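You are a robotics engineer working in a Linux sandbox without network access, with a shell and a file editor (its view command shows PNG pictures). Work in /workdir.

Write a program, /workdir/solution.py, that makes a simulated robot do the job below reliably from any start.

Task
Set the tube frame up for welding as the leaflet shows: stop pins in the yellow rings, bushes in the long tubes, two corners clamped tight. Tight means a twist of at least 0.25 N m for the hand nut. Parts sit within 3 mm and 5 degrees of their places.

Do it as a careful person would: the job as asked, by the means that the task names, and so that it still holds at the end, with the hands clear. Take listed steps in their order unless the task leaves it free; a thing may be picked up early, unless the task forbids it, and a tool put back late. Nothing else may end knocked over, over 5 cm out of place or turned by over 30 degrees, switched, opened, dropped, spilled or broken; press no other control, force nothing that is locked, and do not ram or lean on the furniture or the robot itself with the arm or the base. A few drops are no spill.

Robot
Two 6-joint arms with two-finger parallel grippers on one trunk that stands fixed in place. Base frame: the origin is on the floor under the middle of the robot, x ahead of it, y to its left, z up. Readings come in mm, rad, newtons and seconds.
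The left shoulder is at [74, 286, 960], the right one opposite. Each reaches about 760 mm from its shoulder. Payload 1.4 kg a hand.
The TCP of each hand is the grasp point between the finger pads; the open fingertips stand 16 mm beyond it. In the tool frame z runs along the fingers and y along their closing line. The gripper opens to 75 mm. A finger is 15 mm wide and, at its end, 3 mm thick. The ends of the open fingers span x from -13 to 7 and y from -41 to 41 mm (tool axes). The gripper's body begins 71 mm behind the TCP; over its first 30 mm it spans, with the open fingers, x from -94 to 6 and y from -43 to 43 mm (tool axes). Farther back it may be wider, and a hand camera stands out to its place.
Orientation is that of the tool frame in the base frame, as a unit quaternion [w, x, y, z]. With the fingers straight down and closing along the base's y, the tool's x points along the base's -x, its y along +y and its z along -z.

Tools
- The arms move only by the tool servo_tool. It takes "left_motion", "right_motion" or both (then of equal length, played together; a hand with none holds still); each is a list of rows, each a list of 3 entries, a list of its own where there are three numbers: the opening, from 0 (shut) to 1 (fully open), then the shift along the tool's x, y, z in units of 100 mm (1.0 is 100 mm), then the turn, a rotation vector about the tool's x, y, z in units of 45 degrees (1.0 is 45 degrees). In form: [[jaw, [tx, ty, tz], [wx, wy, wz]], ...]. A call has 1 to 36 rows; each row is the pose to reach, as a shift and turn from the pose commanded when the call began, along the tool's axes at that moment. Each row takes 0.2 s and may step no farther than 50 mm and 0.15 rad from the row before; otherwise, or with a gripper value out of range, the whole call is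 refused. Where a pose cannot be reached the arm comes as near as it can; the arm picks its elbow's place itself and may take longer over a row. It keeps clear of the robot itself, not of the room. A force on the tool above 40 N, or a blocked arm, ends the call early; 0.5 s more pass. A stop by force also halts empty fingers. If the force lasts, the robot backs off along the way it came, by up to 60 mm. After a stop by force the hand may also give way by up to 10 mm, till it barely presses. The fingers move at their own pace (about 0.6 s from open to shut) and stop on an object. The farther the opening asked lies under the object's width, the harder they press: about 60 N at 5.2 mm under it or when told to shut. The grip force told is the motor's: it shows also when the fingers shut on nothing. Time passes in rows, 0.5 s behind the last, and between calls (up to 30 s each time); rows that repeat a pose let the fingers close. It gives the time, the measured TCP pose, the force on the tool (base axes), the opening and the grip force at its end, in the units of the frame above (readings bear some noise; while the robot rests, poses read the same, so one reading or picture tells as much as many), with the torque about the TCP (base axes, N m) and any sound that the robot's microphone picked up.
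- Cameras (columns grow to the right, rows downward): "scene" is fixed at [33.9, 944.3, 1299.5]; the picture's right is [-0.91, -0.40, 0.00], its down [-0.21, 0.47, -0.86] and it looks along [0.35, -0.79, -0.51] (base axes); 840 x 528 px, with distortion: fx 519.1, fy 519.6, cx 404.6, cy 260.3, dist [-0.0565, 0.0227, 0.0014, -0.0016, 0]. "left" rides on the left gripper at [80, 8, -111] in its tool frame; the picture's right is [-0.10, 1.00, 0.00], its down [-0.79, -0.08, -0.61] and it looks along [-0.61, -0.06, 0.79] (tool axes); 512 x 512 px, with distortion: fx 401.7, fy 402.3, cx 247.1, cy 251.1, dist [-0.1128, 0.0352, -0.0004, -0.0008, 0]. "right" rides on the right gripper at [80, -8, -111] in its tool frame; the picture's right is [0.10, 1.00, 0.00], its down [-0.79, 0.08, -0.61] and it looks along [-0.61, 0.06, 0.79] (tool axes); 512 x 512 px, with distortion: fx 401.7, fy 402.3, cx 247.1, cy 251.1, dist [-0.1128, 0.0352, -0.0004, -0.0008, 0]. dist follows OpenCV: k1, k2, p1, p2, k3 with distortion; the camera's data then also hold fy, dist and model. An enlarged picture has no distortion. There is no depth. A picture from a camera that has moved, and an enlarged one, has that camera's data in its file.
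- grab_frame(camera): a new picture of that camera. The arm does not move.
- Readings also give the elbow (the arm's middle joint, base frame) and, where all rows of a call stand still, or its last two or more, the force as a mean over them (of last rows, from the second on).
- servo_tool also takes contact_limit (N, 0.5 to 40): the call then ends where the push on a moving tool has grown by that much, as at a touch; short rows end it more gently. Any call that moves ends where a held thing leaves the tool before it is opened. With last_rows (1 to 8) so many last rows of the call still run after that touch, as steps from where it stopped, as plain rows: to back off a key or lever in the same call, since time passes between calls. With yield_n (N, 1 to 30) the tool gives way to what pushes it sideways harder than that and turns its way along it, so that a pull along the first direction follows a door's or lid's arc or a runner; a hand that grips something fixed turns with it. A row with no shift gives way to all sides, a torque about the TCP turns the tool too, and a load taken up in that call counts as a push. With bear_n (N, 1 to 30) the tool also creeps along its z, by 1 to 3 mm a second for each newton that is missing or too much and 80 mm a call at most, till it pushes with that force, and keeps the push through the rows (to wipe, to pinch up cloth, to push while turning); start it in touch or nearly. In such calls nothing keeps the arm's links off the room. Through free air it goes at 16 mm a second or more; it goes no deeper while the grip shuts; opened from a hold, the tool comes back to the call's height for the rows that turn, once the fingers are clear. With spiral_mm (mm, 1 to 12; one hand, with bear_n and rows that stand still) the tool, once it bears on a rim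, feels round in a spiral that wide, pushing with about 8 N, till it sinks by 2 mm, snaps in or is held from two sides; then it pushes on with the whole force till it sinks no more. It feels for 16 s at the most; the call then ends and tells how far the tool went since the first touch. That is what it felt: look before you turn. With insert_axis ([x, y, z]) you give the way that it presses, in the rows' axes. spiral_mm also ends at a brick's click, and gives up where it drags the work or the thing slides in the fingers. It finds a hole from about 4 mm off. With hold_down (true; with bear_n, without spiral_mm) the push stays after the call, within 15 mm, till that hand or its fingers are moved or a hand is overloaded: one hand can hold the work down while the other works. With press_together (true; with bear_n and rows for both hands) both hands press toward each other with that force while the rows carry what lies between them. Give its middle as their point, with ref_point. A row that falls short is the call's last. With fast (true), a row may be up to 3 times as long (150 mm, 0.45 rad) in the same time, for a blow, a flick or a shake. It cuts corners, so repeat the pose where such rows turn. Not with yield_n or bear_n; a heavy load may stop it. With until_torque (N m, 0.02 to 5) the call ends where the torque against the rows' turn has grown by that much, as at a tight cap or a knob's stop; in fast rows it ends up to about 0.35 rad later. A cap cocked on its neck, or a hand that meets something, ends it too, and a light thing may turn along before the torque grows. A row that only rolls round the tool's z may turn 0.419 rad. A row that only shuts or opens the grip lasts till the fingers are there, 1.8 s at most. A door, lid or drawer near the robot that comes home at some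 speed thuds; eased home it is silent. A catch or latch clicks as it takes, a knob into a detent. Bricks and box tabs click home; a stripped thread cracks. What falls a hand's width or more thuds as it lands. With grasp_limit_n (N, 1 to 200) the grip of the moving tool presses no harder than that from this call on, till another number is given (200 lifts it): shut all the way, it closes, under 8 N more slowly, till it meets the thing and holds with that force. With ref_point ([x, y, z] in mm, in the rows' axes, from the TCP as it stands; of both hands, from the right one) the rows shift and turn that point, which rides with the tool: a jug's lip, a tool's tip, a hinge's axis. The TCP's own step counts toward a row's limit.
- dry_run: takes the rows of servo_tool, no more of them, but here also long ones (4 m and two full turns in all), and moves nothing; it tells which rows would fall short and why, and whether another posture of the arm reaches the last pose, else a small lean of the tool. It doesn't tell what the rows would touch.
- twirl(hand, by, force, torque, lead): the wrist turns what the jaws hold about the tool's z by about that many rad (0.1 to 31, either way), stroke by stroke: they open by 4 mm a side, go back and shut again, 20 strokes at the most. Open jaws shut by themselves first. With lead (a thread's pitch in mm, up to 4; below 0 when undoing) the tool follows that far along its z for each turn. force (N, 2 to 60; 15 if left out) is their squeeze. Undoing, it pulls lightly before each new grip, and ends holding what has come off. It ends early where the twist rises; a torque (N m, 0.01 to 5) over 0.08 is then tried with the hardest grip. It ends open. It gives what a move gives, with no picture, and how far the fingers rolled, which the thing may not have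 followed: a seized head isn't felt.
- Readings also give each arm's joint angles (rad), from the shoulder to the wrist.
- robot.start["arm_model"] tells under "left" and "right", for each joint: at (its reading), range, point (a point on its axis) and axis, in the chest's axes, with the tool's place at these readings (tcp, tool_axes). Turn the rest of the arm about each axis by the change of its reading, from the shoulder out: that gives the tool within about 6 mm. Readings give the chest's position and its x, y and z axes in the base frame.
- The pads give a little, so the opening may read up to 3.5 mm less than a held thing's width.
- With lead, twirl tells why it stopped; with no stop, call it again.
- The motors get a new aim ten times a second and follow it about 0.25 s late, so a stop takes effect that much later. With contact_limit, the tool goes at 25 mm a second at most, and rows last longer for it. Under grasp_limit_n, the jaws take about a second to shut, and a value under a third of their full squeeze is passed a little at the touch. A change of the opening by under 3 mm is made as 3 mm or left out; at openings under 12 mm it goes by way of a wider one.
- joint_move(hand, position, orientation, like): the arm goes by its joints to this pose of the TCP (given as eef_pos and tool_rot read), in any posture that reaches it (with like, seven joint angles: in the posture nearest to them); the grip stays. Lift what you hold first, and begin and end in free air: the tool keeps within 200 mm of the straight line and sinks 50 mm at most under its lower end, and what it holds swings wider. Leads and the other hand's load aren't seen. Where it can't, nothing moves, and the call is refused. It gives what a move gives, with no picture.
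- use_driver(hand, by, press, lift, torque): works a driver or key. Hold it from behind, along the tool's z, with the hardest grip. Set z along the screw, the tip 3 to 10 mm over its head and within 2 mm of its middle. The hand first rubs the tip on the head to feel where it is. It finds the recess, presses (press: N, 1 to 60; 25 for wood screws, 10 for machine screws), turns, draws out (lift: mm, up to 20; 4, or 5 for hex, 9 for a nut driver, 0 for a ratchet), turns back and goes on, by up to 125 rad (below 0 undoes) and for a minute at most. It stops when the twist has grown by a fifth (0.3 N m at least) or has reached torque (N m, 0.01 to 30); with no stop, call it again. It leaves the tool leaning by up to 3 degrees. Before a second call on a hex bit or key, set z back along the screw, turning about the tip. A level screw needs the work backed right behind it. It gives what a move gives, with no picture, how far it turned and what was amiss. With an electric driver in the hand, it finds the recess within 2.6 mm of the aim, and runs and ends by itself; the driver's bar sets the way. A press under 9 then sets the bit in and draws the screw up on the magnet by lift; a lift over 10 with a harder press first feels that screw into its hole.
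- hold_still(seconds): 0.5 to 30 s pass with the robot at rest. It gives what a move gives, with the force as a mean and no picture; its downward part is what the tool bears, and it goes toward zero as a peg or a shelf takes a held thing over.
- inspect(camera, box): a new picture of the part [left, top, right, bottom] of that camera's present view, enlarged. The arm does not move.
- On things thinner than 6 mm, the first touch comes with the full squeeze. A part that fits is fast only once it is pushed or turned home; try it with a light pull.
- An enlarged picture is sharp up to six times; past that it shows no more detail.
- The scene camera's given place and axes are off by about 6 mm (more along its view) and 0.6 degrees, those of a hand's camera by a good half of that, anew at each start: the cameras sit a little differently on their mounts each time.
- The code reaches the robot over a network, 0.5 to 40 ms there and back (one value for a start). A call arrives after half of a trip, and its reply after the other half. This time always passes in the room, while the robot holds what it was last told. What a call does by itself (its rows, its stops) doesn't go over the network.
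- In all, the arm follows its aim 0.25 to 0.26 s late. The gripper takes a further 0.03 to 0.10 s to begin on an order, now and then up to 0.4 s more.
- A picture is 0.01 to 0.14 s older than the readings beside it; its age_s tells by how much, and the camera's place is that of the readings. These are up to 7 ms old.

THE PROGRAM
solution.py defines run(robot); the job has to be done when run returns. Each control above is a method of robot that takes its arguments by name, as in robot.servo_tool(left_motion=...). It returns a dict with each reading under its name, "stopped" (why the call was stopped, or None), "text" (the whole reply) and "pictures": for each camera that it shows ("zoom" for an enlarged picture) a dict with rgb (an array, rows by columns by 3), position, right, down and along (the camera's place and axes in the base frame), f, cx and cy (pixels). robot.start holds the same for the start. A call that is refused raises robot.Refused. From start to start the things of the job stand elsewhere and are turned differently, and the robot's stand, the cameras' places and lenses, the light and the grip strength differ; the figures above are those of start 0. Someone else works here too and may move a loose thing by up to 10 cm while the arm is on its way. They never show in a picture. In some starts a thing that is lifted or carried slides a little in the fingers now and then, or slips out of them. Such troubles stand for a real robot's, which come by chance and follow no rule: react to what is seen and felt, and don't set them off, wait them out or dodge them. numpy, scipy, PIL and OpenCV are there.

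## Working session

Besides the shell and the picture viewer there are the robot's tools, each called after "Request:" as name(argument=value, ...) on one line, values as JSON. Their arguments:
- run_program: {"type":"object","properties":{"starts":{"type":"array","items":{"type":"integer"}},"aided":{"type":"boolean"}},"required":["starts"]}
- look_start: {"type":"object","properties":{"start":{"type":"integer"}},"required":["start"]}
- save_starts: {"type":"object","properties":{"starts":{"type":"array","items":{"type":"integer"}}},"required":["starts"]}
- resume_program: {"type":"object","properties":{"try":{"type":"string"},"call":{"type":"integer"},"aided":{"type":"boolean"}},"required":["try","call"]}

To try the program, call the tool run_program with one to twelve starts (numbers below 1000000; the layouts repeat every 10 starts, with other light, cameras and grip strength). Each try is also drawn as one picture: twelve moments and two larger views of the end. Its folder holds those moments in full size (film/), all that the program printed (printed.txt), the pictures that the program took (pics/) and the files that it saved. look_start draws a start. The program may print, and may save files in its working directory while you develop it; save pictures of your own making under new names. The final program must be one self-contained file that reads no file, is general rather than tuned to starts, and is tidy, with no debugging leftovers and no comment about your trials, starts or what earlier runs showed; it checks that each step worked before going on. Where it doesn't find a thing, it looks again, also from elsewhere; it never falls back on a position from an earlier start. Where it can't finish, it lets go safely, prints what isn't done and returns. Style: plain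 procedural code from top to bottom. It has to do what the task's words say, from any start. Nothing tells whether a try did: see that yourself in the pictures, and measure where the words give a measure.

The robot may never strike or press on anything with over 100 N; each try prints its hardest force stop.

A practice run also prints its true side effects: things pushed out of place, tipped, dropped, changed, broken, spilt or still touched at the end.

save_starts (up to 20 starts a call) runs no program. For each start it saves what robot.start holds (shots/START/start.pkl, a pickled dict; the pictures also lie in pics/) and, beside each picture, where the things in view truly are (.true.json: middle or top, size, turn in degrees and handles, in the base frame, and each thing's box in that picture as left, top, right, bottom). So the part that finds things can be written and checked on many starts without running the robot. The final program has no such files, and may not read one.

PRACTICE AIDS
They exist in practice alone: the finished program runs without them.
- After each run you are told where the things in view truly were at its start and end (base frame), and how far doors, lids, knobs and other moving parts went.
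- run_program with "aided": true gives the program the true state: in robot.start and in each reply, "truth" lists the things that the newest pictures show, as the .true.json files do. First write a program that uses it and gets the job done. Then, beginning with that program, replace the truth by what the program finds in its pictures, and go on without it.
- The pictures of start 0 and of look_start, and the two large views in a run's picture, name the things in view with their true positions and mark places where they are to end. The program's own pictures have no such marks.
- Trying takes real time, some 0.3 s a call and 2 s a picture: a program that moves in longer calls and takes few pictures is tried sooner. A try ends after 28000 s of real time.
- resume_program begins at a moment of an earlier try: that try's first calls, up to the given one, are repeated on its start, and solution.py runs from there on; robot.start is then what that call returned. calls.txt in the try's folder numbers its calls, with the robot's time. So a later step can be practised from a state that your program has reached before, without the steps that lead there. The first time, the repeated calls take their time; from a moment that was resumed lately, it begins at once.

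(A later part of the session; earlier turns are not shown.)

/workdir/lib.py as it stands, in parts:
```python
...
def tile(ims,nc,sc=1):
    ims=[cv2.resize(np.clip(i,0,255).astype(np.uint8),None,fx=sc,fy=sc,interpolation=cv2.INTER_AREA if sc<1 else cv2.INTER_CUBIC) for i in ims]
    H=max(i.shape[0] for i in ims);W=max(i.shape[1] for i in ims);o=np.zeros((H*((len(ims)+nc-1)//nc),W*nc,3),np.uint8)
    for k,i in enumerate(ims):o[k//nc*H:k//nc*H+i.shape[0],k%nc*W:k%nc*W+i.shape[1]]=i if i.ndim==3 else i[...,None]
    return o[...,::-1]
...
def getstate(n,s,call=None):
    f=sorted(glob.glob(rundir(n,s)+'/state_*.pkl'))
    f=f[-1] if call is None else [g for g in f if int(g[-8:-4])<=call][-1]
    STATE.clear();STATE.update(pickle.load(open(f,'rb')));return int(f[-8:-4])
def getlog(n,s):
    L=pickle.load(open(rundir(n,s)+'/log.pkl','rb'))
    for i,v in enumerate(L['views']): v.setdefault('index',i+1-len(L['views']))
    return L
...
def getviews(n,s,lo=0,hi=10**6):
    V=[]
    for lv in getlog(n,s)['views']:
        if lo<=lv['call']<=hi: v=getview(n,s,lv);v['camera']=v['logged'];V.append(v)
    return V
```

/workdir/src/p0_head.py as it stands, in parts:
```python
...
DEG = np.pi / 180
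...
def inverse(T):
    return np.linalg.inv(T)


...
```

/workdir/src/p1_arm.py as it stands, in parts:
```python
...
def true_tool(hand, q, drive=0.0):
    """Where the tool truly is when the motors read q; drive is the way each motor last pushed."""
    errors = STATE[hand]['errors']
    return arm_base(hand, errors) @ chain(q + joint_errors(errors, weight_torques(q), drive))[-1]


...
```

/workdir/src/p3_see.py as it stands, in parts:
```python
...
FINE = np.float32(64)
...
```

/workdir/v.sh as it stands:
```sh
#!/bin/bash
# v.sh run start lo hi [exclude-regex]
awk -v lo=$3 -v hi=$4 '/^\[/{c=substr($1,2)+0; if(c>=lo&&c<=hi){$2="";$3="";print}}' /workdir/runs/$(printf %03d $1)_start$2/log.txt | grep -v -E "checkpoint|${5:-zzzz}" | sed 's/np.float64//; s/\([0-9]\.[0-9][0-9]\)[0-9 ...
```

```bash
cd /workdir; for s in 40 42 43 44 45 48; do echo "== $s"; ./v.sh 20 $s 0 900 zzzz 150 | grep -E "MOVE|would not|PUT pin" | grep -B1 -A1 "would not"; done; cat lib.py
```

```text
== 40
[176 MOVE pin [ 206.1 -376.06 -13.5 ] [-50. 150.] right 5.0 [47/0>47/0 gaps [5, 5]]
[285 MISHAP a pin would not go in
[300 PUT pin 0.99 [ 0. -0. 0.] [-3.74 0.74 -0.76]
== 42
[182 MOVE pin [ 170.52 -373.13 -13.5 ] [-50. 150.] right 3.3 [44/0>44/0 gaps [8, 5]]
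[282 MISHAP a pin would not go in
[298 PUT pin 0.98 [ 0. 0. -0.] [-2.78 4.21 -0.19]
[298 MOVE pin [ 170.95 -376.2 -13.5 ] [-50. 150.] right 3.3 [44/0>44/0 gaps [8, 5]]
[390 MISHAP a pin would not go in
[406 PUT pin 0.96 [-0. 0. -0.] [ 0.47 -5.47 -0.05]
[406 MOVE pin [ 169.05 -371.88 -13.5 ] [-50. 150.] right 3.5 [44/0>44/0 gaps [8, 5]]
[512 MISHAP a pin would not go in
[527 PUT pin 0.99 [-0. 0. -0.] [-2.78 5.42 0.11]
[527 MOVE pin [ 169.28 -377.55 -13.5 ] [-50. 150.] right 3.4 [44/0>44/0 gaps [8, 5]]
[632 MISHAP a pin would not go in
[649 PUT pin 0.99 [ 0. 0. -0.] [ 2.05 -5.15 0.04]
[649 MOVE pin [ 166.89 -372.48 -13.5 ] [-50. 150.] right 4.1 [44/0>44/0 gaps [8, 5]]
[745 MISHAP a pin would not go in
[761 PUT pin 0.97 [ 0. -0. 0.] [-6.83 0.82 -0.83]
== 43
[208 MOVE pin [ 218.26 -463.22 -13.5 ] [-50. 150.] right 3.6 [47/0>47/0 gaps [8, 5]]
[311 MISHAP a pin would not go in
[327 PUT pin 0.99 [-0. -0. 0.] [-1.64 0.3 0.16]
[327 MOVE pin [ 218.83 -462.58 -13.5 ] [-50. 150.] right 3.6 [46/0>47/0 gaps [8, 5]]
[439 MISHAP a pin would not go in
[455 PUT pin 1.01 [-0. -0. 0.] [ 3.85 -0.81 0.36]
[455 MOVE pin [ 216.81 -462.43 -13.5 ] [-50. 150.] right 4.1 [47/0>47/0 gaps [8, 5]]
[569 MISHAP a pin would not go in
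[581 PUT pin 0.99 [ 0. -0. -0.] [-2.63 -0.16 0.21]
[581 MOVE pin [ 220.48 -462.45 -13.5 ] [-50. 150.] right 4.2 [44/0>44/0 gaps [8, 5]]
[694 MISHAP a pin would not go in
[712 PUT pin 1.03 [-0. 0. 0.] [ 8.12 -1.43 0.42]
== 44
[204 MOVE pin [ 201.16 -265. -13.5 ] [-50. 150.] right 4.0 [47/0>47/0 gaps [8, 5]]
[317 MISHAP a pin would not go in
[327 PUT pin 1.05 [-0. -0. 0.] [-8.34 -1.18 -0.63]
[327 MOVE pin [ 202.96 -265.06 -13.5 ] [-50. 150.] right 4.1 [47/0>47/0 gaps [8, 5]]
[428 MISHAP a pin would not go in
[438 PUT pin 1.07 [-0. 0. 0.] [ 6.78 2.26 -0.34]
[438 MOVE pin [ 195.01 -266.76 -13.5 ] [-50. 150.] right 4.1 [47/0>47/0 gaps [8, 5]]
[546 MISHAP a pin would not go in
[559 PUT pin 0.99 [-0. -0. -0.] [-11.19 -1.12 -0.82]
[559 MOVE pin [ 201.16 -266.17 -13.5 ] [-50. 150.] right 5.1 [47/0>47/0 gaps [8, 5]]
[664 MISHAP a pin would not go in
[674 PUT pin 1.05 [-0. -0. 0.] [ 5.06 -2.69 -0.38]
== 45
[179 MOVE pin [ 203.29 -286.88 -13.5 ] [-50. 150.] right 3.1 [41/0>41/0 gaps [8, 5]]
[293 MISHAP a pin would not go in
[305 PUT pin 1.0 [-0. -0. -0.] [-0.25 -2.19 -0.83]
[305 MOVE pin [ 203.43 -286.77 -13.5 ] [-50. 150.] right 3.1 [41/0>41/0 gaps [8, 5]]
[418 MISHAP a pin would not go in
[434 PUT pin 0.98 [ 0. -0. -0.] [-2.36 0.15 -1.01]
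[434 MOVE pin [ 203.4 -287.46 -13.5 ] [-50. 150.] right 3.3 [43/0>44/0 gaps [8, 5]]
[546 MISHAP a pin would not go in
[556 PUT pin 1.0 [ 0. -0. 0.] [ 5.14 -0.02 -0.99]
[556 MOVE pin [ -96.83 -476.45 -13.5 ] [-50. 150.] right 3.2 [40/0>41/0 gaps [8, 5]]
[664 MISHAP a pin would not go in
[677 PUT pin 1.02 [-0. -0. 0.] [-5.66 -0.54 -0.61]
[677 MOVE pin [ -96.37 -476.3 -13.5 ] [-50. 150.] right 3.4 [43/0>44/0 gaps [8, 5]]
[783 MISHAP a pin would not go in
[798 PUT pin 1.05 [-0. -0. 0.] [ 1.87 0.52 -0.78]
== 48
[189 MOVE pin [ 217.28 -345.04 -13.5 ] [-50. 150.] right 3.6 [47/0>47/0 gaps [8, 5]]
[288 MISHAP a pin would not go in
[299 PUT pin 0.99 [-0. -0. -0.] [-2.67 -1.4 -0.14]
[299 MOVE pin [ 218.87 -344.36 -13.5 ] [-50. 150.] right 3.6 [47/0>47/0 gaps [8, 5]]
[417 MISHAP a pin would not go in
[431 PUT pin 0.96 [-0. -0. 0.] [-2.5 -1.2 -0.3]
import pickle,json,glob,time,sys,os
for _f in sorted(glob.glob('/workdir/src/p*.py')): exec(compile(open(_f).read(),_f,'exec'))
np.set_printoptions(precision=2,suppress=True,linewidth=220)
def tcp(r,h):
    w,x,y,z=r[h+'_tool_rot'];T=shift(r[h+'_eef_pos']);T[:3,:3]=Rotation.from_quat([x,y,z,w]).as_matrix();return T
def mk(p,R):
    T=shift(p);T[:3,:3]=R;return T
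def load(f):
    p=json.load(open(f+'.json'));p['rgb']=cv2.imread(f+'.png')[...,::-1].copy();return p
def readcam(p):
    R=np.stack([p['right'],p['down'],p['along']],1);u,_,v=np.linalg.svd(R);return mk(p['position'],u@v)
def truth(s):
    T={}
    for c in('scene','left','right'):
        for t in json.load(open(f'/workdir/shots/{s}/pics/000_{c}.true.json'))['things']: T[(t['name'],tuple(t['centre']))]=t
    return list(T.values())
def kind_of(n): return n if 'tube' in n else n.split()[-1]
def tile(ims,nc,sc=1):
    ims=[cv2.resize(np.clip(i,0,255).astype(np.uint8),None,fx=sc,fy=sc,interpolation=cv2.INTER_AREA if sc<1 else cv2.INTER_CUBIC) for i in ims]
    H=max(i.shape[0] for i in ims);W=max(i.shape[1] for i in ims);o=np.zeros((H*((len(ims)+nc-1)//nc),W*nc,3),np.uint8)
    for k,i in enumerate(ims):o[k//nc*H:k//nc*H+i.shape[0],k%nc*W:k%nc*W+i.shape[1]]=i if i.ndim==3 else i[...,None]
    return o[...,::-1]
def loadv(s):
    S,V=pickle.load(open(f'/tmp/v{s}.pkl','rb'));STATE.clear();STATE.update(S)
    return V
def mosaic(V,z,x0=-420,x1=420,y0=-760,y1=760,cell=1.5,best=True):
    xs=np.arange(x1,x0,-cell);ys=np.arange(y1,y0,-cell);P=np.stack(np.broadcast_arrays(xs[:,None],ys[None],z+0.),-1);acc=0;W=0
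    for v in V:
        uv=pixels(v,P);d=P-v['camera'][:3,3];w=visible(v,uv)*(-d[...,2]/length(d))**(12 if best else 1)*(d@v['camera'][:3,2]>0)
        acc=acc+w[...,None]*colours_at(v,uv);W=W+w
    return acc/np.maximum(W,1e-12)[...,None]
PLATE={0:(480,100),1:(380,-200),2:(530,50),3:(480,100),4:(530,50),5:(430,100),6:(480,100),7:(380,-200),8:(480,100),9:(530,50)}
def draw(v,kind,T,heights=None,im=None,sc=1,col=(0,255,0)):
    p,n,t,_=outline(v,kind,T,heights)
    for a in pixels(v,p): cv2.circle(im,tuple(np.round(((a+.5)*sc-.5)*16).astype(int)),12,col,-1,cv2.LINE_AA,4)
def crop(v,kind,T,heights=None,size=150,mm=None):
    c=pixels(v,T[None,:3,3])[0];r=v['K'][0,0]*(mm or np.abs(np.vstack(SHAPES[kind]['solids'])).max()*1.3+8)/length(T[:3,3]-v['camera'][:3,3]);s=size/2/r
    M=np.array([[s,0,size/2-s*c[0]],[0,s,size/2-s*c[1]]]);im=np.clip(255*(np.maximum(cv2.warpAffine(v['rgb']/FINE,M,(size,size),flags=cv2.INTER_CUBIC),0)/255)**.7,0,255).astype(np.uint8)
    p,n,t,_=outline(v,kind,T,heights)
    for a in pixels(v,p): cv2.circle(im,tuple(np.round((M@[*a,1])*16).astype(int).tolist()),10,(0,255,0),-1,cv2.LINE_AA,4)
    return im
def fileview(f,h='right',width=75):
    p=load(f);return make_view(h,p,unchain(inverse(shoulder(h))@readcam(p)@inverse(MOUNT[h])),0.,width)
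def snap_to(v,k,T0,H=None,r=12,gap=3.):
    p,n,ti,_=outline(v,k,T0,H);d=np.stack(np.meshgrid(np.arange(-r,r+.1,1.),np.arange(-r,r+.1,1.),[0]),-1).reshape(-1,3)
    return shift(d[contrast(v,pixels(v,p+d[:,None]),n,ti,gap).mean(1).argmax()])@T0
def rundir(n,s): return '/workdir/runs/%03d_start%d'%(n,s)
def getstate(n,s,call=None):
    f=sorted(glob.glob(rundir(n,s)+'/state_*.pkl'))
    f=f[-1] if call is None else [g for g in f if int(g[-8:-4])<=call][-1]
    STATE.clear();STATE.update(pickle.load(open(f,'rb')));return int(f[-8:-4])
def getlog(n,s):
    L=pickle.load(open(rundir(n,s)+'/log.pkl','rb'))
    for i,v in enumerate(L['views']): v.setdefault('index',i+1-len(L['views']))
    return L
def getview(n,s,lv):
    f=sorted([g for g in glob.glob(rundir(n,s)+'/pics/*.png') if '/000_' not in g],key=lambda g:int(os.path.basename(g).split('_')[0]))[lv['index']-1][:-4]
    v=make_view(lv['hand'],load(f),lv['q'],lv['drive'],lv['width']);v['call']=lv['call'];v['model']=v['camera'];v['logged']=lv['camera'];return v
def versus(s,things):
    TR=truth(s%10);o={}
    for p in things:
        k=p['kind'];tr=[t for t in TR if kind_of(t['name'])==k];c=p['T'][:3,3]+[*PLATE[s%10],774];t=min(tr,key=lambda t:length(t['centre']-c)) if tr else None
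        e=length(t['centre']-c) if t else 99
        o.setdefault(k,[]).append('%.2f:%s%s'%(p.get('score',0),'%.0f'%e if e<20 else '(%d,%d)'%tuple(p['T'][:2,3]),'' if p['T'][2,2]>.9 else 'L%.1f'%p['T'][2,2])+('!' if e<20 and (t['tilt']>5)!=(p['T'][2,2]<.9) else ''))
    return ' | '.join(k[:5]+' '+' '.join(v) for k,v in o.items())
def getviews(n,s,lo=0,hi=10**6):
    V=[]
    for lv in getlog(n,s)['views']:
        if lo<=lv['call']<=hi: v=getview(n,s,lv);v['camera']=v['logged'];V.append(v)
    return V
```

```bash
cd /workdir; for s in 40 41 42 43 44 45 46 47 48 49; do echo "== $s"; ./v.sh 20 $s 0 1500 zzzz 150 | grep -E "MOVE pin|would not|MISS" | awk '/MOVE/{if(l)print l, "misses",n; l=$0; n=0} /MISS /{n++} END{print l,"misses",n}' | grep -E "\[ ?-50\. +150\.\]|misses [1-9]"; done; cat > t57.py <<'E'
from lib import *
getstate(20,42,182)
V=getviews(20,42,189,215)
print([v['call'] for v in V])
ims=[cv2.resize(v['rgb'],(512,512)) for v in V[:4]]
cv2.imwrite('/tmp/m.png',tile(ims,2))
E
python3 t57.py
```

```text
== 40
[176 MOVE pin [ 206.1 -376.06 -13.5 ] [-50. 150.] right 5.0 [47/0>47/0 gaps [5, 5]] misses 10
[300 MOVE pin [ 207.43 -377.03 -13.5 ] [-50. 150.] right 4.9 [46/0>47/0 gaps [8, 5]] misses 0
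== 41
[284 MOVE pin [ -86.09 -362.14 -22. ] [-50. 150.] right 3.1 [49/0>-39/0 gaps [8, 8]] misses 2
== 42
[182 MOVE pin [ 170.52 -373.13 -13.5 ] [-50. 150.] right 3.3 [44/0>44/0 gaps [8, 5]] misses 10
[298 MOVE pin [ 170.95 -376.2 -13.5 ] [-50. 150.] right 3.3 [44/0>44/0 gaps [8, 5]] misses 10
[406 MOVE pin [ 169.05 -371.88 -13.5 ] [-50. 150.] right 3.5 [44/0>44/0 gaps [8, 5]] misses 10
[527 MOVE pin [ 169.28 -377.55 -13.5 ] [-50. 150.] right 3.4 [44/0>44/0 gaps [8, 5]] misses 10
[649 MOVE pin [ 166.89 -372.48 -13.5 ] [-50. 150.] right 4.1 [44/0>44/0 gaps [8, 5]] misses 10
[781 MOVE pin [-100. -50. 1.5] [-50. 150.] left 0.4 [9/0>9/0 gaps [8, 8]] misses 0
[928 MOVE pin [-73.54 -21.55 12. ] [100. 100.] left 5.8 [55/0>-34/0 gaps [8, 8]] misses 7
== 43
[208 MOVE pin [ 218.26 -463.22 -13.5 ] [-50. 150.] right 3.6 [47/0>47/0 gaps [8, 5]] misses 10
[327 MOVE pin [ 218.83 -462.58 -13.5 ] [-50. 150.] right 3.6 [46/0>47/0 gaps [8, 5]] misses 10
[455 MOVE pin [ 216.81 -462.43 -13.5 ] [-50. 150.] right 4.1 [47/0>47/0 gaps [8, 5]] misses 10
[581 MOVE pin [ 220.48 -462.45 -13.5 ] [-50. 150.] right 4.2 [44/0>44/0 gaps [8, 5]] misses 10
[712 MOVE pin [ 217.57 -462.48 -13.5 ] [-50. 150.] right 4.6 [50/0>50/0 gaps [8, 8]] misses 0
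== 44
[176 MOVE pin [ 196.34 -348.07 -13.5 ] [ 100. -100.] right 3.3 [50/0>50/0 gaps [8, 8]] misses 1
[204 MOVE pin [ 201.16 -265. -13.5 ] [-50. 150.] right 4.0 [47/0>47/0 gaps [8, 5]] misses 10
[327 MOVE pin [ 202.96 -265.06 -13.5 ] [-50. 150.] right 4.1 [47/0>47/0 gaps [8, 5]] misses 10
[438 MOVE pin [ 195.01 -266.76 -13.5 ] [-50. 150.] right 4.1 [47/0>47/0 gaps [8, 5]] misses 10
[559 MOVE pin [ 201.16 -266.17 -13.5 ] [-50. 150.] right 5.1 [47/0>47/0 gaps [8, 5]] misses 10
[674 MOVE pin [ 189.51 -266.06 -13.5 ] [-50. 150.] right 3.7 [50/0>50/0 gaps [8, 8]] misses 1
[765 MOVE pin [-30.15 -72.62 12. ] [100. 100.] left 3.7 [-37/0>53/0 gaps [8, 8]] misses 8
== 45
[179 MOVE pin [ 203.29 -286.88 -13.5 ] [-50. 150.] right 3.1 [41/0>41/0 gaps [8, 5]] misses 10
[305 MOVE pin [ 203.43 -286.77 -13.5 ] [-50. 150.] right 3.1 [41/0>41/0 gaps [8, 5]] misses 10
[434 MOVE pin [ 203.4 -287.46 -13.5 ] [-50. 150.] right 3.3 [43/0>44/0 gaps [8, 5]] misses 10
[556 MOVE pin [ -96.83 -476.45 -13.5 ] [-50. 150.] right 3.2 [40/0>41/0 gaps [8, 5]] misses 10
[677 MOVE pin [ -96.37 -476.3 -13.5 ] [-50. 150.] right 3.4 [43/0>44/0 gaps [8, 5]] misses 10
[815 MOVE pin [-100. -150. 1.5] [-50. 150.] left 1.3 [0/0>0/0 gaps [8, 8]] misses 0
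[898 MOVE pin [ 0. -100. 1.5] [100. 100.] left 0.3 [9/0>9/0 gaps [8, 8]] misses 2
== 46
[191 MOVE pin [-100. -150. 1.5] [-50. 150.] left 0.3 [9/0>9/0 gaps [8, 8]] misses 0
[316 MOVE pin [-100. -150. 1.5] [100. 100.] left 0.6 [-9/0>-9/0 gaps [8, 8]] misses 2
== 47
[180 MOVE pin [ -87.43 -334.39 -13.5 ] [ 50. -150.] right 0.2 [9/0>9/0 gaps [8, 8]] misses 1
[272 MOVE pin [ 136.29 -516.44 -13.5 ] [-50. 150.] right 1.9 [35/0>35/0 gaps [8, 8]] misses 1
== 48
[189 MOVE pin [ 217.28 -345.04 -13.5 ] [-50. 150.] right 3.6 [47/0>47/0 gaps [8, 5]] misses 10
[299 MOVE pin [ 218.87 -344.36 -13.5 ] [-50. 150.] right 3.6 [47/0>47/0 gaps [8, 5]] misses 10
[449 MOVE pin [-100. -150. 1.5] [-50. 150.] left 1.2 [9/0>9/0 gaps [8, 8]] misses 0
[530 MOVE pin [-26.79 -76.71 12. ] [100. 100.] left 3.1 [54/0>-34/0 gaps [8, 8]] misses 7
== 49
[239 MOVE pin [ -27.1 -424.19 -22. ] [-50. 150.] right 3.0 [-33/0>56/0 gaps [8, 8]] misses 0
[311 MOVE pin [ 86.34 -194.32 -13.5 ] [-50. -50.] right 6.4 [40/0>41/0 gaps [5, 8]] misses 1
[421 MOVE pin [-175.92 -127.55 -22. ] [100. 100.] left 2.8 [-37/0>53/0 gaps [8, 8]] misses 5
[190, 197, 207, 213]
```

View /tmp/m.png

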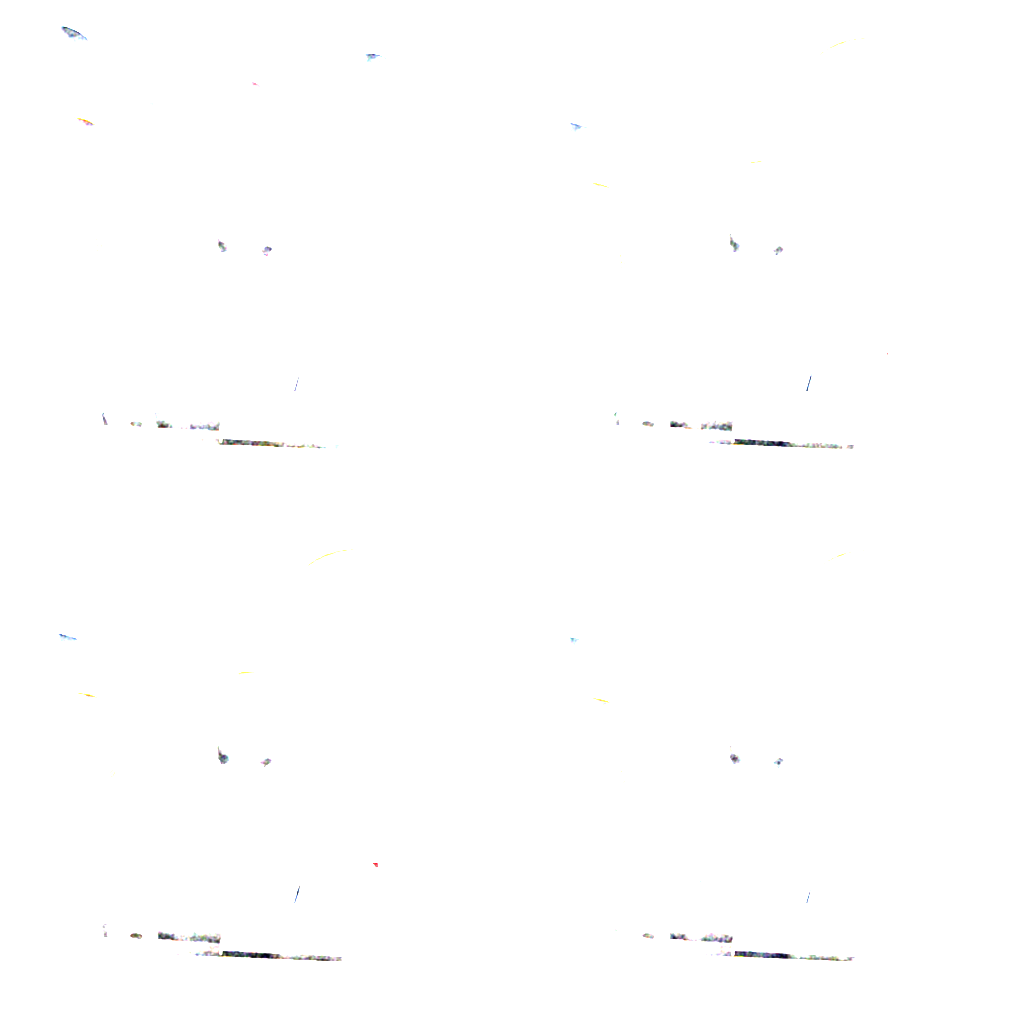

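```bash
cd /workdir; cat >> lib.py <<'E'
def pic(v): return np.clip(255*(np.maximum(v['rgb']/FINE,0)/255)**.7,0,255).astype(np.uint8)
E
cat > t57.py <<'E'
from lib import *
getstate(20,42,182)
V=getviews(20,42,189,215)
print([v['call'] for v in V])
cv2.imwrite('/tmp/m.png',tile([pic(v) for v in V[:2]],2))
L=getlog(20,42)
for m in L['moves']:
    if 190<=m['call']<=196:
        T=true_tool('right',m['read']); print(m['call'],T[:3,3],T[:3,2],T[:3,1],m['read']/DEG,m['force'],m['torque'], (inverse(T)@[-50,100,60,1])[:3])
E
python3 t57.py; cat src/p3*.py | head -150
```

```text
[190, 197, 207, 213]
191 [-54.96 144.17  48.86] [ 0.34  0.6  -0.72] [-0.87  0.5   0.  ] [49.55 63.63 50.31 19.06 81.91 -8.81] [0.2, 0.5, 0.0] [-0.03, -0.01, 0.03] [ 18.15 -26.36 -32.79]
192 [-54.32 144.03  41.62] [ 0.35  0.6  -0.72] [-0.86  0.5  -0.  ] [49.63 63.89 51.62 17.19 82.37 -8.83] [0.1, -1.6, -1.4] [-0.02, -0.02, 0.0] [ 13.2  -25.99 -38.02]
193 [-54.4  144.11  41.62] [ 0.35  0.6  -0.72] [-0.86  0.5  -0.  ] [49.64 63.89 51.62 17.19 82.37 -8.82] [-1.1, -1.2, -1.0] [-0.01, 0.0, 0.01] [ 13.22 -26.09 -38.04]
194 [-53.59 144.7   42.26] [ 0.35  0.6  -0.72] [-0.86  0.5  -0.  ] [49.59 63.89 51.63 16.9  82.29 -8.81] [0.8, 2.2, 0.0] [-0.02, 0.02, -0.02] [ 14.13 -25.68 -38.3 ]
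195 [-53.91 144.59  36.2 ] [ 0.35  0.6  -0.72] [-0.86  0.5  -0.  ] [49.62 64.51 51.67 16.49 82.29 -8.85] [-2.7, -1.9, 0.3] [-0.05, 0.03, 0.03] [  9.92 -25.88 -42.44]
196 [-53.53 145.65  35.99] [ 0.35  0.6  -0.72] [-0.86  0.5  -0.01] [49.67 64.6  51.7  16.1  82.37 -8.81] [2.6, 2.8, 3.1] [-0.42, 0.13, -0.03] [ 10.39 -26.14 -43.38]
# ---------------------------------------------------------------- pictures

FINE = np.float32(64)


def make_view(hand, picture, q, drive, width):
    """A picture without distortion, with the camera's pose and the mask of what the hand itself hides."""
    rgb = picture['rgb'].astype(np.float32)
    K = np.array([[picture['f'], 0, picture['cx']], [0, picture.get('fy', picture['f']), picture['cy']], [0, 0, 1]])
    free = np.ones(rgb.shape[:2], np.uint8)
    if 'dist' in picture:
        wider = K + [[0, 0, 24], [0, 0, 24], [0, 0, 0]]
        maps = cv2.initUndistortRectifyMap(K, np.array(picture['dist']), None, wider, (560, 560), cv2.CV_32FC1)
        rgb = cv2.remap(rgb, *maps, cv2.INTER_CUBIC, borderMode=cv2.BORDER_REPLICATE)
        free, K = cv2.remap(free, *maps, cv2.INTER_NEAREST), wider
    rgb = cv2.GaussianBlur(rgb, (0, 0), 0.7)
    grain = np.median(length(rgb[40:-43:3, 40:-40:3] - rgb[43:-40:3, 40:-40:3])) / 3 ** 0.5
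    view = dict(hand=hand, rgb=np.uint16(rgb.clip(0) * FINE), grain=grain, K=K, q=q, drive=drive, width=width, frame=free)
    place_view(view)
    return view


def place_view(view):
    hand = view['hand']
    view['camera'] = true_tool(hand, view['q'], view['drive']) @ mount(hand)
    hidden = 1 - view['frame']
    for solid in finger_solids(view['width']) + [box((-95, 8), (-65, 65), (-80, -68))]:
        corners = pixels(view, solid, mount(hand))
        cv2.fillConvexPoly(hidden, cv2.convexHull(np.round(corners).astype(np.int32)), 1)
    grow = 2 * round(view['K'][0, 0] / 130) + 1
    view['free'] = 1 - cv2.dilate(hidden, np.ones((grow, grow), np.uint8), borderValue=1)


def pixels(view, points, camera=None):
    camera = view['camera'] if camera is None else camera
    seen = (points - camera[:3, 3]) @ camera[:3, :3] @ view['K'].T
    return seen[..., :2] / np.maximum(seen[..., 2:], 5)


def on_plane(view, uv, z, camera=None):
    camera = view['camera'] if camera is None else camera
    rays = np.c_[uv, np.ones(len(uv))] @ inverse(view['K']).T @ camera[:3, :3].T
    return camera[:3, 3] + rays * (z - camera[2, 3]) / np.minimum(rays[:, 2:], -1e-3)


def sample(image, uv, mode=cv2.INTER_LINEAR):
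    if not uv.size:
        return np.zeros(uv.shape[:-1] + image.shape[2:])
    flat = np.clip(uv, -9, 9999).astype(np.float32).reshape(-1, uv.shape[-2], 2)
    return cv2.remap(image, flat, None, mode).reshape(uv.shape[:-1] + image.shape[2:])


def colours_at(view, uv, mode=cv2.INTER_LINEAR):
    return sample(view['rgb'], uv, mode) / FINE


def visible(view, uv):
    return sample(view['free'], uv, cv2.INTER_NEAREST) > 0


def steepest(falls, offsets, liking=1.0):
    """Where each row of falls peaks, between its samples, and how high."""
    best = (falls * liking)[..., 1:-1].argmax(-1)[..., None] + 1
    before, peak, after = (np.take_along_axis(falls, best + k, -1)[..., 0] for k in (-1, 0, 1))
    between = np.clip(0.5 * (after - before) / np.maximum(2 * peak - before - after, 1e-6), -0.5, 0.5)
    return offsets[best[..., 0]] + between * (offsets[1] - offsets[0]), peak


# ---------------------------------------------------------------- the plate, and the arms' errors from it

def dark_spots(view):
    """Middles of round dark spots, and whether yellow surrounds each."""
    rgb = view['rgb'] / FINE
    grey = rgb @ BRIGHT
    ground = cv2.morphologyEx(grey, cv2.MORPH_CLOSE, np.ones((51, 51), np.uint8))
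    yellow = rgb[..., :2].min(2) - rgb[..., 2] > 0.35 * rgb.max(2) + 10
    spots = []
    for border in cv2.findContours(((grey < 0.6 * ground) & ~yellow).astype(np.uint8), cv2.RETR_LIST,
                                   cv2.CHAIN_APPROX_NONE)[0]:
        area = cv2.contourArea(border)
        if not 50 < area < 4000 or not view['free'][border[:, 0, 1], border[:, 0, 0]].all():
            continue
        (u, v), (wide, high), angle = cv2.fitEllipse(border)
        if abs(area / (np.pi * wide * high / 4) - 1) < 0.08 and min(wide, high) > 0.25 * max(wide, high):
            around = cv2.ellipse2Poly((int(u), int(v)), (int(wide * .7), int(high * .7)), int(angle), 0, 360, 20)
            around = around.clip(0, len(grey) - 1)
            if not yellow[int(v), int(u)]:
                spots.append((u, v, yellow[around[:, 1], around[:, 0]].mean() > 0.5))
    spots = np.array(spots).reshape(-1, 3)
    return spots[:, :2], spots[:, 2] > 0


def camera_from(view, uv, points, camera, spread):
    """The camera pose that shows the points at uv, and the weight of that finding, about the tool's point."""
    tool = camera @ inverse(mount(view['hand']))
    scale = spread * np.array([1, 1, 1, 0.004, 0.004, 0.004])

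    def moved(step):
        return tool @ pose_of(step * scale) @ mount(view['hand'])

    found = least_squares(lambda step: np.r_[(pixels(view, points, moved(step)) - uv).ravel() / 0.25, step],
                          np.zeros(6), loss='soft_l1', f_scale=2)
    return moved(found.x), inverse(found.jac.T @ found.jac) * np.outer(scale, scale)


def match_holes(view):
    """The camera's pose from the plate's holes and rings when the arm's errors are still unknown."""
    uv, ringed = dark_spots(view)
    if ringed.sum() < 2 or len(uv) < 10:
        return None
    spots = on_plane(view, uv, 0)
    steps = (spots[:, None] - spots).reshape(-1, 3)
    steps = steps[abs(length(steps) - 50) < 9]
    if len(steps) < 10:
        return None
    yaw = np.angle(np.exp(4j * np.arctan2(steps[:, 1], steps[:, 0])).sum()) / 4
    camera = spin(Z, -yaw) @ view['camera']
    camera[2, 3] *= 50 / np.median(length(steps))

    def misses(spots):
        return length(spots[..., None, :] - GRID) + 50 * (ringed[:, None] != RINGED)

    spots = on_plane(view, uv, 0, camera)
    slides = (GRID[RINGED] - spots[ringed, None]).reshape(-1, 3)
    scores = np.maximum(0, 1 - (misses(spots + slides[:, None]).min(2) / 15) ** 2) @ (1 + 2 * ringed)
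    camera = shift(slides[np.argmax(scores - length(slides) / 30)]) @ camera
    for tolerance in (14, 8, 4, 2):
        miss = misses(on_plane(view, uv, 0, camera))
        good = miss.min(1) < tolerance
        if good.sum() < 9:
            return None
        camera = camera_from(view, uv[good], GRID[miss.argmin(1)[good]], camera, 30)[0]
    return camera if (good & ringed).sum() >= 2 else None


def measure_holes(view, camera, reach):
    """The exact middles in the picture of the holes and rings that show whole, and which they are."""
    offsets = np.arange(-reach, reach + 0.01, 0.2)
    rim = circle(1, 0)
    radii = np.where(RINGED, 15.5, 8.0)[:, None, None, None] + offsets[:, None]
    uv = pixels(view, GRID[:, None, None] + rim[:, None] * radii, camera)
    colours = colours_at(view, uv, cv2.INTER_CUBIC)
    profiles = np.where(RINGED[:, None, None], colours @ [.5, .5, -1], -colours @ BRIGHT)
    found, slope = steepest(-np.gradient(profiles, offsets, axis=-1), offsets)
    usable = visible(view, uv).all(2) & (slope > 3)
    basis = np.c_[rim[:, :2], np.ones(len(rim))]
    holes, middles = [], []
    for hole in np.flatnonzero(usable.mean(1) > 0.75):
        weight = usable[hole] * 1.0
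        for _ in range(6):
```

View /tmp/m.png

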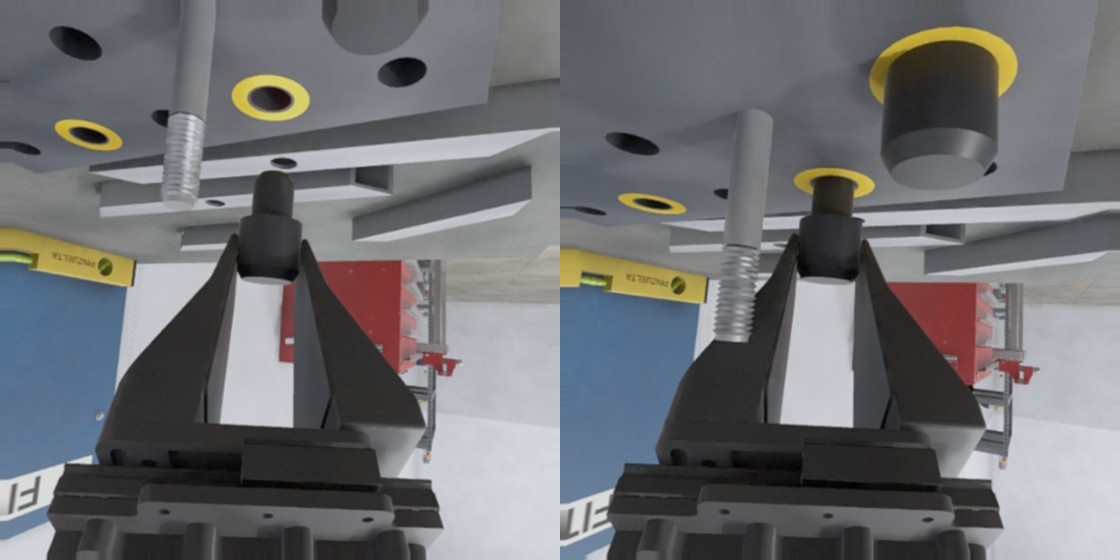

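```bash
cd /workdir; ./v.sh 20 48 500 620 'trim|sight' 150 | head -60; ./v.sh 20 49 421 480 'trim|sight' 150 | head -40
```

```text
[503 dip [ 2.24 -0.39 5.93] [-0.19 1.18 -4.7 0. 0.03 -0.45] [ 0.07 0.33 0.25 0.1 -0.23 -0.1 ]
[504 pushed [ 0.33 0.45 2.79 0.1 -0.02 -0.42] [ 0.09 -0.01 0.3 0.04 -0.31 -0.09]
[505 pushed [ 0.12 0.33 2.49 0.09 0.03 -0.5 ] [ 0.1 -0.04 0.3 0.04 -0.3 -0.01]
[508 PUT pin 0.89 [ 0. -0. -0.] [ 1.06 0.28 -0.93]
[508 MOVE pin [-108.06 -457.25 -22. ] [-25. -75.] right 5.7 [0/0>0/0 gaps [8, 8]]
[511 seen pin 0.89 [ 0. -0.56 0. ] [ 0.66 -1.3 -0.35]
[514 closed 23.0 [-0.76 -0.03 -1.18 0.24 0.33 -0.31]
[518 grip 0.99 1.01 [-0.48 -0.07 0.18 -0.03]
[527 dip [ 0.19 -2.25 3.2 ] [ 0.23 -0.91 -1.07 0.04 0.11 0.26] [ 0.08 1.27 -0.39 0.09 -0.15 -0.04]
[530 PUT pin 0.92 [-0. -0.25 0. ] [-1.79 -1.71 -0.22]
[530 MOVE pin [-26.79 -76.71 12. ] [100. 100.] left 3.1 [54/0>-34/0 gaps [8, 8]]
[534 seen pin 0.87 [ 0. -0.83 -0. ] [-4.23 2.78 0.95]
[538 closed 22.8 [-0.12 -1.15 0.81 0.05 -0.23 0.37]
[541 grip 0.69 1.0 [-1.14 -0.06 3.41 -0.01]
[550 dip [-0.06 -1.24 -0.32] [ 0.23 0.15 -2.31 0.07 -0.62 -0.18] [ 0.22 0.64 -0.28 0.15 -0.57 0.12]
[551 pushed [ 0.12 0.78 7.13 -0.09 -0.64 0.02] [ 0.21 0.79 -0.84 -0.13 -0.6 -0.15]
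[552 pushed [-0.47 0.51 0.67 0.21 -0.64 -0.08] [ 0.17 0.62 -0.4 -1.55 -0.59 0.04]
[555 PUT pin 0.97 [-0. -0. 0.] [ 0.42 0.28 -0.33]
[555 MOVE long tube [-80.43 222.04 -21.5 ] [75. 0.] left 1.1 [19/0>20/0 gaps [8, 8]]
[557 seen long tube 1.09 [ 0. -0. -0.12] [-0.73 0.16 -0.55]
[561 closed 24.8 [ 0.4 0.11 1.01 0.66 -0.23 0.25]
[564 grip 0.84 1.07 [ 0.36 -0.36 0.34 0.08]
[576 dip [0.57 3.49 9.28] [ 1.89 5.25 1.26 -1.21 -0.16 0.52] [ 0.15 0.08 -1.86 -3.03 -0.17 0.46]
[580 PUT long tube 1.08 [-0. -0. -0.1] [ 0.87 -0.69 0.43]
[580 MOVE long tube [119.33 294.1 -21.5 ] [ 75. 325.] left 3.0 [20/0>20/0 gaps [8, 8]]
[582 seen long tube 1.09 [0. 0. 0.] [ 0.77 0.47 -0.91]
[586 closed 24.8 [-1.81 0.74 -2.69 0.32 0.09 -0.25]
[589 grip 0.78 1.02 [ 0.6 -0.51 0.8 0.03]
[596 dip [0.15 4.29 8.07] [ 0.86 1.02 -1.77 0.28 -0.15 -0.2 ] [ 0.08 0.05 -0.69 -0.19 0.55 -0.05]
[600 PUT long tube 1.09 [-0. -0. 0.22] [ 4.84 1.68 -0.87]
[600 MOVE long tube [ 79.84 326.68 -21.5 ] [-75. 0.] left 0.2 [0/0>0/0 gaps [8, 8]]
[603 seen long tube 1.09 [ 0. -0. 0.04] [ 0.98 0.01 -1.36]
[606 closed 24.8 [ 1.4 0.28 -0.72 -0.25 0.03 -0.15]
[610 grip 0.96 0.94 [-0.1 -0.18 0.2 -0.25]
[620 dip [3.26 3.97 9.74] [-0.45 -4.18 0.05 1.44 0.87 -0.14] [-0.34 0.56 0.4 1.84 -0.51 -0.77]
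[421 PUT pin 0.97 [ 0. -0.45 -0. ] [-0.92 -2.55 -1.84]
[421 MOVE pin [-175.92 -127.55 -22. ] [100. 100.] left 2.8 [-37/0>53/0 gaps [8, 8]]
[425 seen pin 0.79 [-0. 0.77 0. ] [ 0.53 -1.24 -1.12]
[429 closed 22.8 [ 0.84 0.68 -1.48 -0.18 1.21 0.08]
[432 grip 0.87 1.03 [-0.45 -0.14 2.57 -0.03]
[436 dip [0.09 1.63 3.2 ] [ 1.29 0.18 -3.2 0.84 0.38 4.5 ] [ 0.39 0.83 -0.76 0.49 -0.51 0.06]
[437 pushed [1.91 0.52 9.35 1.09 0.42 4.29] [ 0.4 0.5 -0.09 -1.71 -0.61 0.06]
[438 pushed [1.88 0.34 2.34 1.17 0.31 4.27] [ 0.36 1.13 -0.45 -1.02 -0.77 0.03]
[439 pushed [1.85 0.21 2.11 1.28 0.39 4.1 ] [ 0.36 0.94 -0.06 -0.14 -0.77 0.05]
[442 PUT pin 0.9 [-0. -0. 0.] [ 1.57 -0.95 0.44]
[442 MOVE long tube [ 13.8 221.09 -21.5 ] [-75. 0.] left 0.2 [10/0>9/0 gaps [8, 8]]
[444 seen long tube 1.09 [ 0. 0. -0.] [-0.09 -0.07 -0.09]
[447 closed 24.8 [-2.18 0.18 -0.75 -0.41 0.16 -0.36]
[450 grip 0.83 0.9 [ 0.12 0.11 0.45 -0.19]
[457 dip [2.12 2.55 8.16] [-1.06 -4.1 2.79 0.87 0.95 -0.02] [-0.11 1.06 -0.47 1.96 0.2 -0.88]
[458 pushed [-1.1 -4.33 2.59 0.93 0.95 -0.03] [-0.11 1.04 -0.48 1.93 0.17 -0.88]
[462 PUT long tube 1.08 [ 0. 0. -0.29] [0.65 0.17 0.2 ]
[462 MOVE long tube [ 2.3 308.36 -21.5 ] [75. 0.] left 4.1 [0/0>-17/-18 gaps [8, 5]]
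[464 seen long tube 1.09 [0. 0. 0.01] [1.78 0.76 0.07]
[469 closed 24.8 [ 0. 0.59 -1.66 -0.56 0.15 -0.03]
[472 grip 0.96 0.94 [0.16 0.18 0.29 0.06]
```

```bash
cd /workdir; ./v.sh 20 49 870 1000 'trim|sight' 170 | head -90; ./v.sh 20 48 960 1210 'trim|sight' 170 | head -90
```

```text
[870 REVIEWED 10 {'nut': 0} [('nut', (0.74), array([ 197., -268., -19.]), array([-0., 0., 1.]))]
[870 DRAGGED [ 197.28 -268.41 -19. 47.08 -0. 0. 1. ] [ 162. -202.36 -19. 36.14 -0. 0. 1. ]
[870 MOVE nut [ 197.28 -268.41 -19. ] [ 50. -100.] right 7.4 [47/0>47/0 gaps [8, 8]]
[872 seen nut 0.61 [-0. -0. -6.19] [-2.12 0.87 1.2 ]
[878 closed 37.6 [ 1.67 2.26 0.62 0.54 -0.24 0.15]
[881 grip 0.17 0.5 [ 0. 0. -0. 0.]
[886 dip [ 1.17 -1.19 4.71] [ 2.23 -1.72 0.92 -0.17 -0.36 -0.07] [ 0.11 1.36 0.84 -0.25 0.41 0.24]
[887 grip 0.17 0.5 [-0. 0. 0. 0.]
[887 MISS 0 [2.89 2.9 ] 1.19 news [-0.65 -1.2 0.92]
[890 dip [ 1.42 -1.49 7.73] [ 1.71 -0.08 0.46 -0.08 0.1 0.34] [ 0.05 1.24 0.32 -0.15 0.02 -0.04]
[891 grip 0.18 0.5 [-0. 0. -0. 0.]
[891 MISS 1 [0.79 2.18] 1.33 news [-0.26 -0.54 0.46]
[892 started -110.0 [-0.13 1.52 -1.09] [ 0.13 2.07 0.33 1.61 -1.12 0.18] [ 0.01 -0.03 0.07]
[893 pulled [-0.57 0.16 1.78 0.47 0.55 -0.56] [ 0.15 0.72 0. 0.3 -0.83 0.17]
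[897 PUT nut 0.48 [-0. -0. 4.6] [3.83 2.5 3.98]
[900 NUT left 0.88 [-49.98 99.91 71.63] 72.0 1.36
[904 stroke 38.4 181.72 False [-0.4 -0.56 0.01] [ 0.95 1.91 -0.28]
[911 stroke 38.4 180.69 False [-0.26 -0.25 0.08] [ 0.97 2.16 -1.07]
[918 stroke 38.4 180.74 False [0.17 0.58 0.09] [ 1.04 2.02 -1.08]
[925 stroke 38.4 180.49 False [-0.22 -0.29 0.08] [ 0.9 1.61 -0.49]
[929 NUT left 0.87 [-49.86 99.9 68.47] 68.63 59.26
[934 stroke 38.4 180.32 False [0.06 0.36 0.07] [-0.25 -0.26 -1.89]
[940 stroke 38.4 179.39 False [-0.31 -0.44 0.02] [-0.92 -2.02 -1.47]
[947 stroke 38.4 180.47 False [-0.35 -0.46 0.06] [ 0.35 0.68 -0.23]
[954 stroke 38.4 180.32 False [0. 0.46 0.04] [-0.15 -0.55 -1.69]
[958 NUT left 0.85 [-49.87 99.85 64.99] 65.46 1.13
[967 stroke 38.4 181.13 False [-0.45 -0.88 0.07] [-0.29 -1.18 -1.07]
[974 stroke 38.4 180.75 False [-0.43 -0.73 0.08] [ 0.42 -0.1 -1.04]
[981 stroke 38.4 181.0 False [0.05 0.31 0.11] [-0.14 -0.61 -1.56]
[987 REPLY | stopped in row 8 (left hand): the torque grew by the amount asked; the commanded pose is now the measured one
[987 stroke 38.4 179.8 True [-0.41 -0.31 -0.12] [-1.09 -1.87 -0.62]
[988 twist 4 -0.45 [-0.35 0.94 -0.85 0.05 -0.25 3.2 ] [-0.46 -0.27 0.46]
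[989 twist 7 -1.27 [-0.56 0.6 -0.48 -0.3 -0.9 5.15] [0.1 0.17 0.67]
[993 NUT left 0.97 [-49.68 99.92 62.55] 62.55 2.28
[996 NUT right 0.46 [ 50.39 -101.04 77.55] 72.0 45.56
[996 MISHAP a nut is not on its stud
[1000 NUT right 0.45 [ 50.05 -99.93 77.63] 72.0 38.66
[1000 MISHAP a nut is not on its stud
[960 closed 38.5 [ 0.08 -0.81 -1. -0.37 -0.37 -0.54]
[964 grip 0.8 0.83 [-0.5 -0.31 0.03 0.02]
[973 dip [ 2.44 -1.58 6.3 ] [ 0.45 -0.26 -3.78 0.3 -0.6 -0.49] [ 0.05 1.05 -0.21 0.47 0.2 0.02]
[974 grip 0.99 0.98 [-0.31 -0.09 0.43 0.02]
[974 MISS 0 [0.53 0.38] -3.95 news [ 0.26 -0.09 -0.5 ]
[976 started -170.0 [-1.18 -1.04 -0.69] [-0.18 -0.02 1.02 -0.29 0.81 0.67] [-0.11 0.01 0.09]
[977 pulled [ 1.35 -0.68 1.67 0.24 -0.15 0.4 ] [-0.1 -1.97 -1.65 2.01 0.71 0.39]
[981 PUT nut 0.95 [-0. 0. -1.01] [-0.05 -0.31 -0.85]
[981 MOVE nut [-193.26 -335.24 -19. ] [ 50. -100.] left 3.7 [34/0>35/0 gaps [8, 8]]
[983 seen nut 1.0 [ 0. -0. 0.16] [ 0.58 -2.2 -0.03]
[987 closed 38.5 [ 0.46 0.33 -1.7 -0.29 -0.18 -0.35]
[990 grip 0.5 0.53 [ 0.55 -0.13 -1.06 -0.09]
[995 dip [ 0.95 -1.73 6.11] [-1.39 -1.52 -2.92 0.1 -0.37 -0.08] [ 0.15 1.3 -0.51 0.35 0. -0.06]
[996 grip 0.53 0.53 [ 0.15 0.05 -0.18 -0.05]
[996 MISS 0 [-1.01 -1.41] -2.44 news [-0.16 -0.42 -0.5 ]
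[997 started -110.0 [ 2.02 0.63 -1.4 ] [ 0.01 1.66 0.81 1.31 -0.99 0.97] [-0.26 0.17 0.11]
[998 pulled [-0.62 1.01 1.45 0.57 0.27 0.81] [-0.02 0.42 -0.47 0.66 -1.02 -0.23]
[1002 PUT nut 0.79 [ 0. 0. -0.2] [11.04 -4.49 6.14]
[1004 NUT left 0.23 [-50.14 100.03 59.23] 72.0 0.76
[1004 MISHAP a nut is not on its stud
[1008 NUT left 0.86 [-49.91 99.81 71.28] 72.0 0.15
[1013 stroke 38.5 180.63 False [-0.2 -0.16 0.08] [ 0.37 1.06 -3. ]
[1020 stroke 38.5 179.83 False [-0.04 0.15 0.06] [ 0.31 1.02 -1.62]
[1027 stroke 38.5 179.87 False [-0.16 -0.47 0.05] [-0.13 0.85 -2.39]
[1033 stroke 38.5 180.62 False [-0.27 0.01 0.06] [ 1.04 1.78 -0.31]
[1037 NUT left 0.83 [-49.89 100. 68.56] 68.28 59.32
[1042 stroke 38.5 179.89 False [-0.01 0.45 0.05] [ 0.68 0.05 -0.99]
[1048 stroke 38.5 179.36 False [0. 0.37 0.05] [ 0.37 -0.44 -1.27]
[1055 stroke 38.5 180.29 False [0.13 0.51 0.06] [ 0.03 -0.75 -0.98]
[1062 stroke 38.5 179.61 False [-0.14 0.15 0.05] [-0.18 -1.19 -0.12]
[1066 NUT left 0.84 [-49.88 99.95 65.68] 65.56 1.87
[1070 stroke 38.5 181.7 False [-0.01 0.12 0.04] [ 0.7 0.48 -1.65]
[1077 stroke 38.5 179.62 False [-0.43 -0.4 0.05] [ 0.52 0.45 -2.23]
[1084 stroke 38.5 180.82 False [0.1 0.36 0.08] [ 0.27 -0.28 -2.66]
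[1090 REPLY | stopped in row 8 (left hand): the torque grew by the amount asked; the commanded pose is now the measured one
[1090 stroke 38.5 180.16 True [-0.35 -0.27 -0.1 ] [-0.8 -0.5 -0.76]
[1091 twist 4 -0.31 [-0.51 0.95 -0.85 0.06 -0.22 3.48] [-0.16 -0.22 0.52]
[1092 twist 7 -1.6 [-0.64 0.67 -0.46 -0.3 -0.45 5.05] [0.12 0.12 0.56]
[1093 twist 10 -4.23 [-0.68 0.52 -0.44 -0.78 -0.45 5.39] [0.02 0.01 0.66]
[1097 NUT left 0.96 [-49.88 99.99 62.72] 63.25 59.63
[1099 NUT left 0.95 [ 49.54 -100.65 72.4 ] 72.0 59.35
[1103 stroke 38.5 119.01 False [-0.11 -0.02 0.04] [ 0.47 -1.34 -2.6 ]
[1111 stroke 38.5 119.92 False [ 0.02 -0.08 0.06] [ 0.66 -0.02 -3.22]
[1117 stroke 38.5 120.51 False [-0.31 -0.27 0.06] [ 0.38 -0.18 1.21]
[1122 stroke 38.5 119.75 False [ 0.04 -0.11 0.06] [ 0.43 -1.57 -0.04]
[1127 stroke 38.5 120.02 False [ 0.12 -0.09 0.05] [ 1.11 -0.19 -1. ]
[1132 stroke 38.5 120.26 False [0.22 0.05 0.11] [ 0.98 -0.45 -0.05]
[1136 NUT left 0.95 [ 50.3 -99.77 69.44] 69.41 0.84
[1139 stroke 38.5 121.56 False [ 0.02 -0.12 0.05] [ 0.86 -0.3 0.49]
[1144 stroke 38.5 119.9 False [-0.1 0.19 0.11] [ 0.6 -1. 2.93]
[1149 stroke 38.5 120.04 False [0.01 0.18 0.1 ] [ 0.77 0.45 -0.21]
[1157 stroke 38.5 120.49 False [-0.05 -0.02 0.11] [ 1.9 1.47 -0.47]
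[1163 stroke 38.5 119.99 False [0.09 0.04 0.1 ] [1.01 0.02 2.09]
[1167 stroke 38.5 120.15 False [ 0.05 -0.12 0.09] [ 1.56 -1.03 1.34]
[1171 NUT left 0.95 [ 50.25 -99.84 66.39] 66.43 59.85
[1174 stroke 38.5 119.49 False [-0.26 -0.38 0.07] [ 1.1 0.96 -4.46]
[1179 stroke 38.5 119.18 False [-0.09 -0.06 0.07] [ 0.94 -0.4 2.87]
[1184 stroke 38.5 119.99 False [-0.06 -0.23 0.04] [ 0.83 -0.13 -0.81]
[1191 stroke 38.5 119.86 False [-0.15 -0.39 0.05] [1.02 1.23 0.92]
[1196 stroke 38.5 119.37 False [0.08 0. 0.07] [ 1.21 0.14 -0.7 ]
[1201 REPLY | stopped in row 7 (left hand): the torque grew by the amount asked; the commanded pose is now the measured one
[1201 stroke 38.5 120.1 True [ 0.18 -0.06 -0.05] [-0.34 0.72 -0.75]
[1202 twist 4 -1.7 [ 0.44 -0.98 0.83 -0.43 2.65 2.98] [ 0.29 -0.03 0.65]
[1206 NUT left 0.9 [ 50.29 -99.48 63.7 ] 63.74 59.23
[1208 memory 312 cpu 123.69 real 2925.38
```

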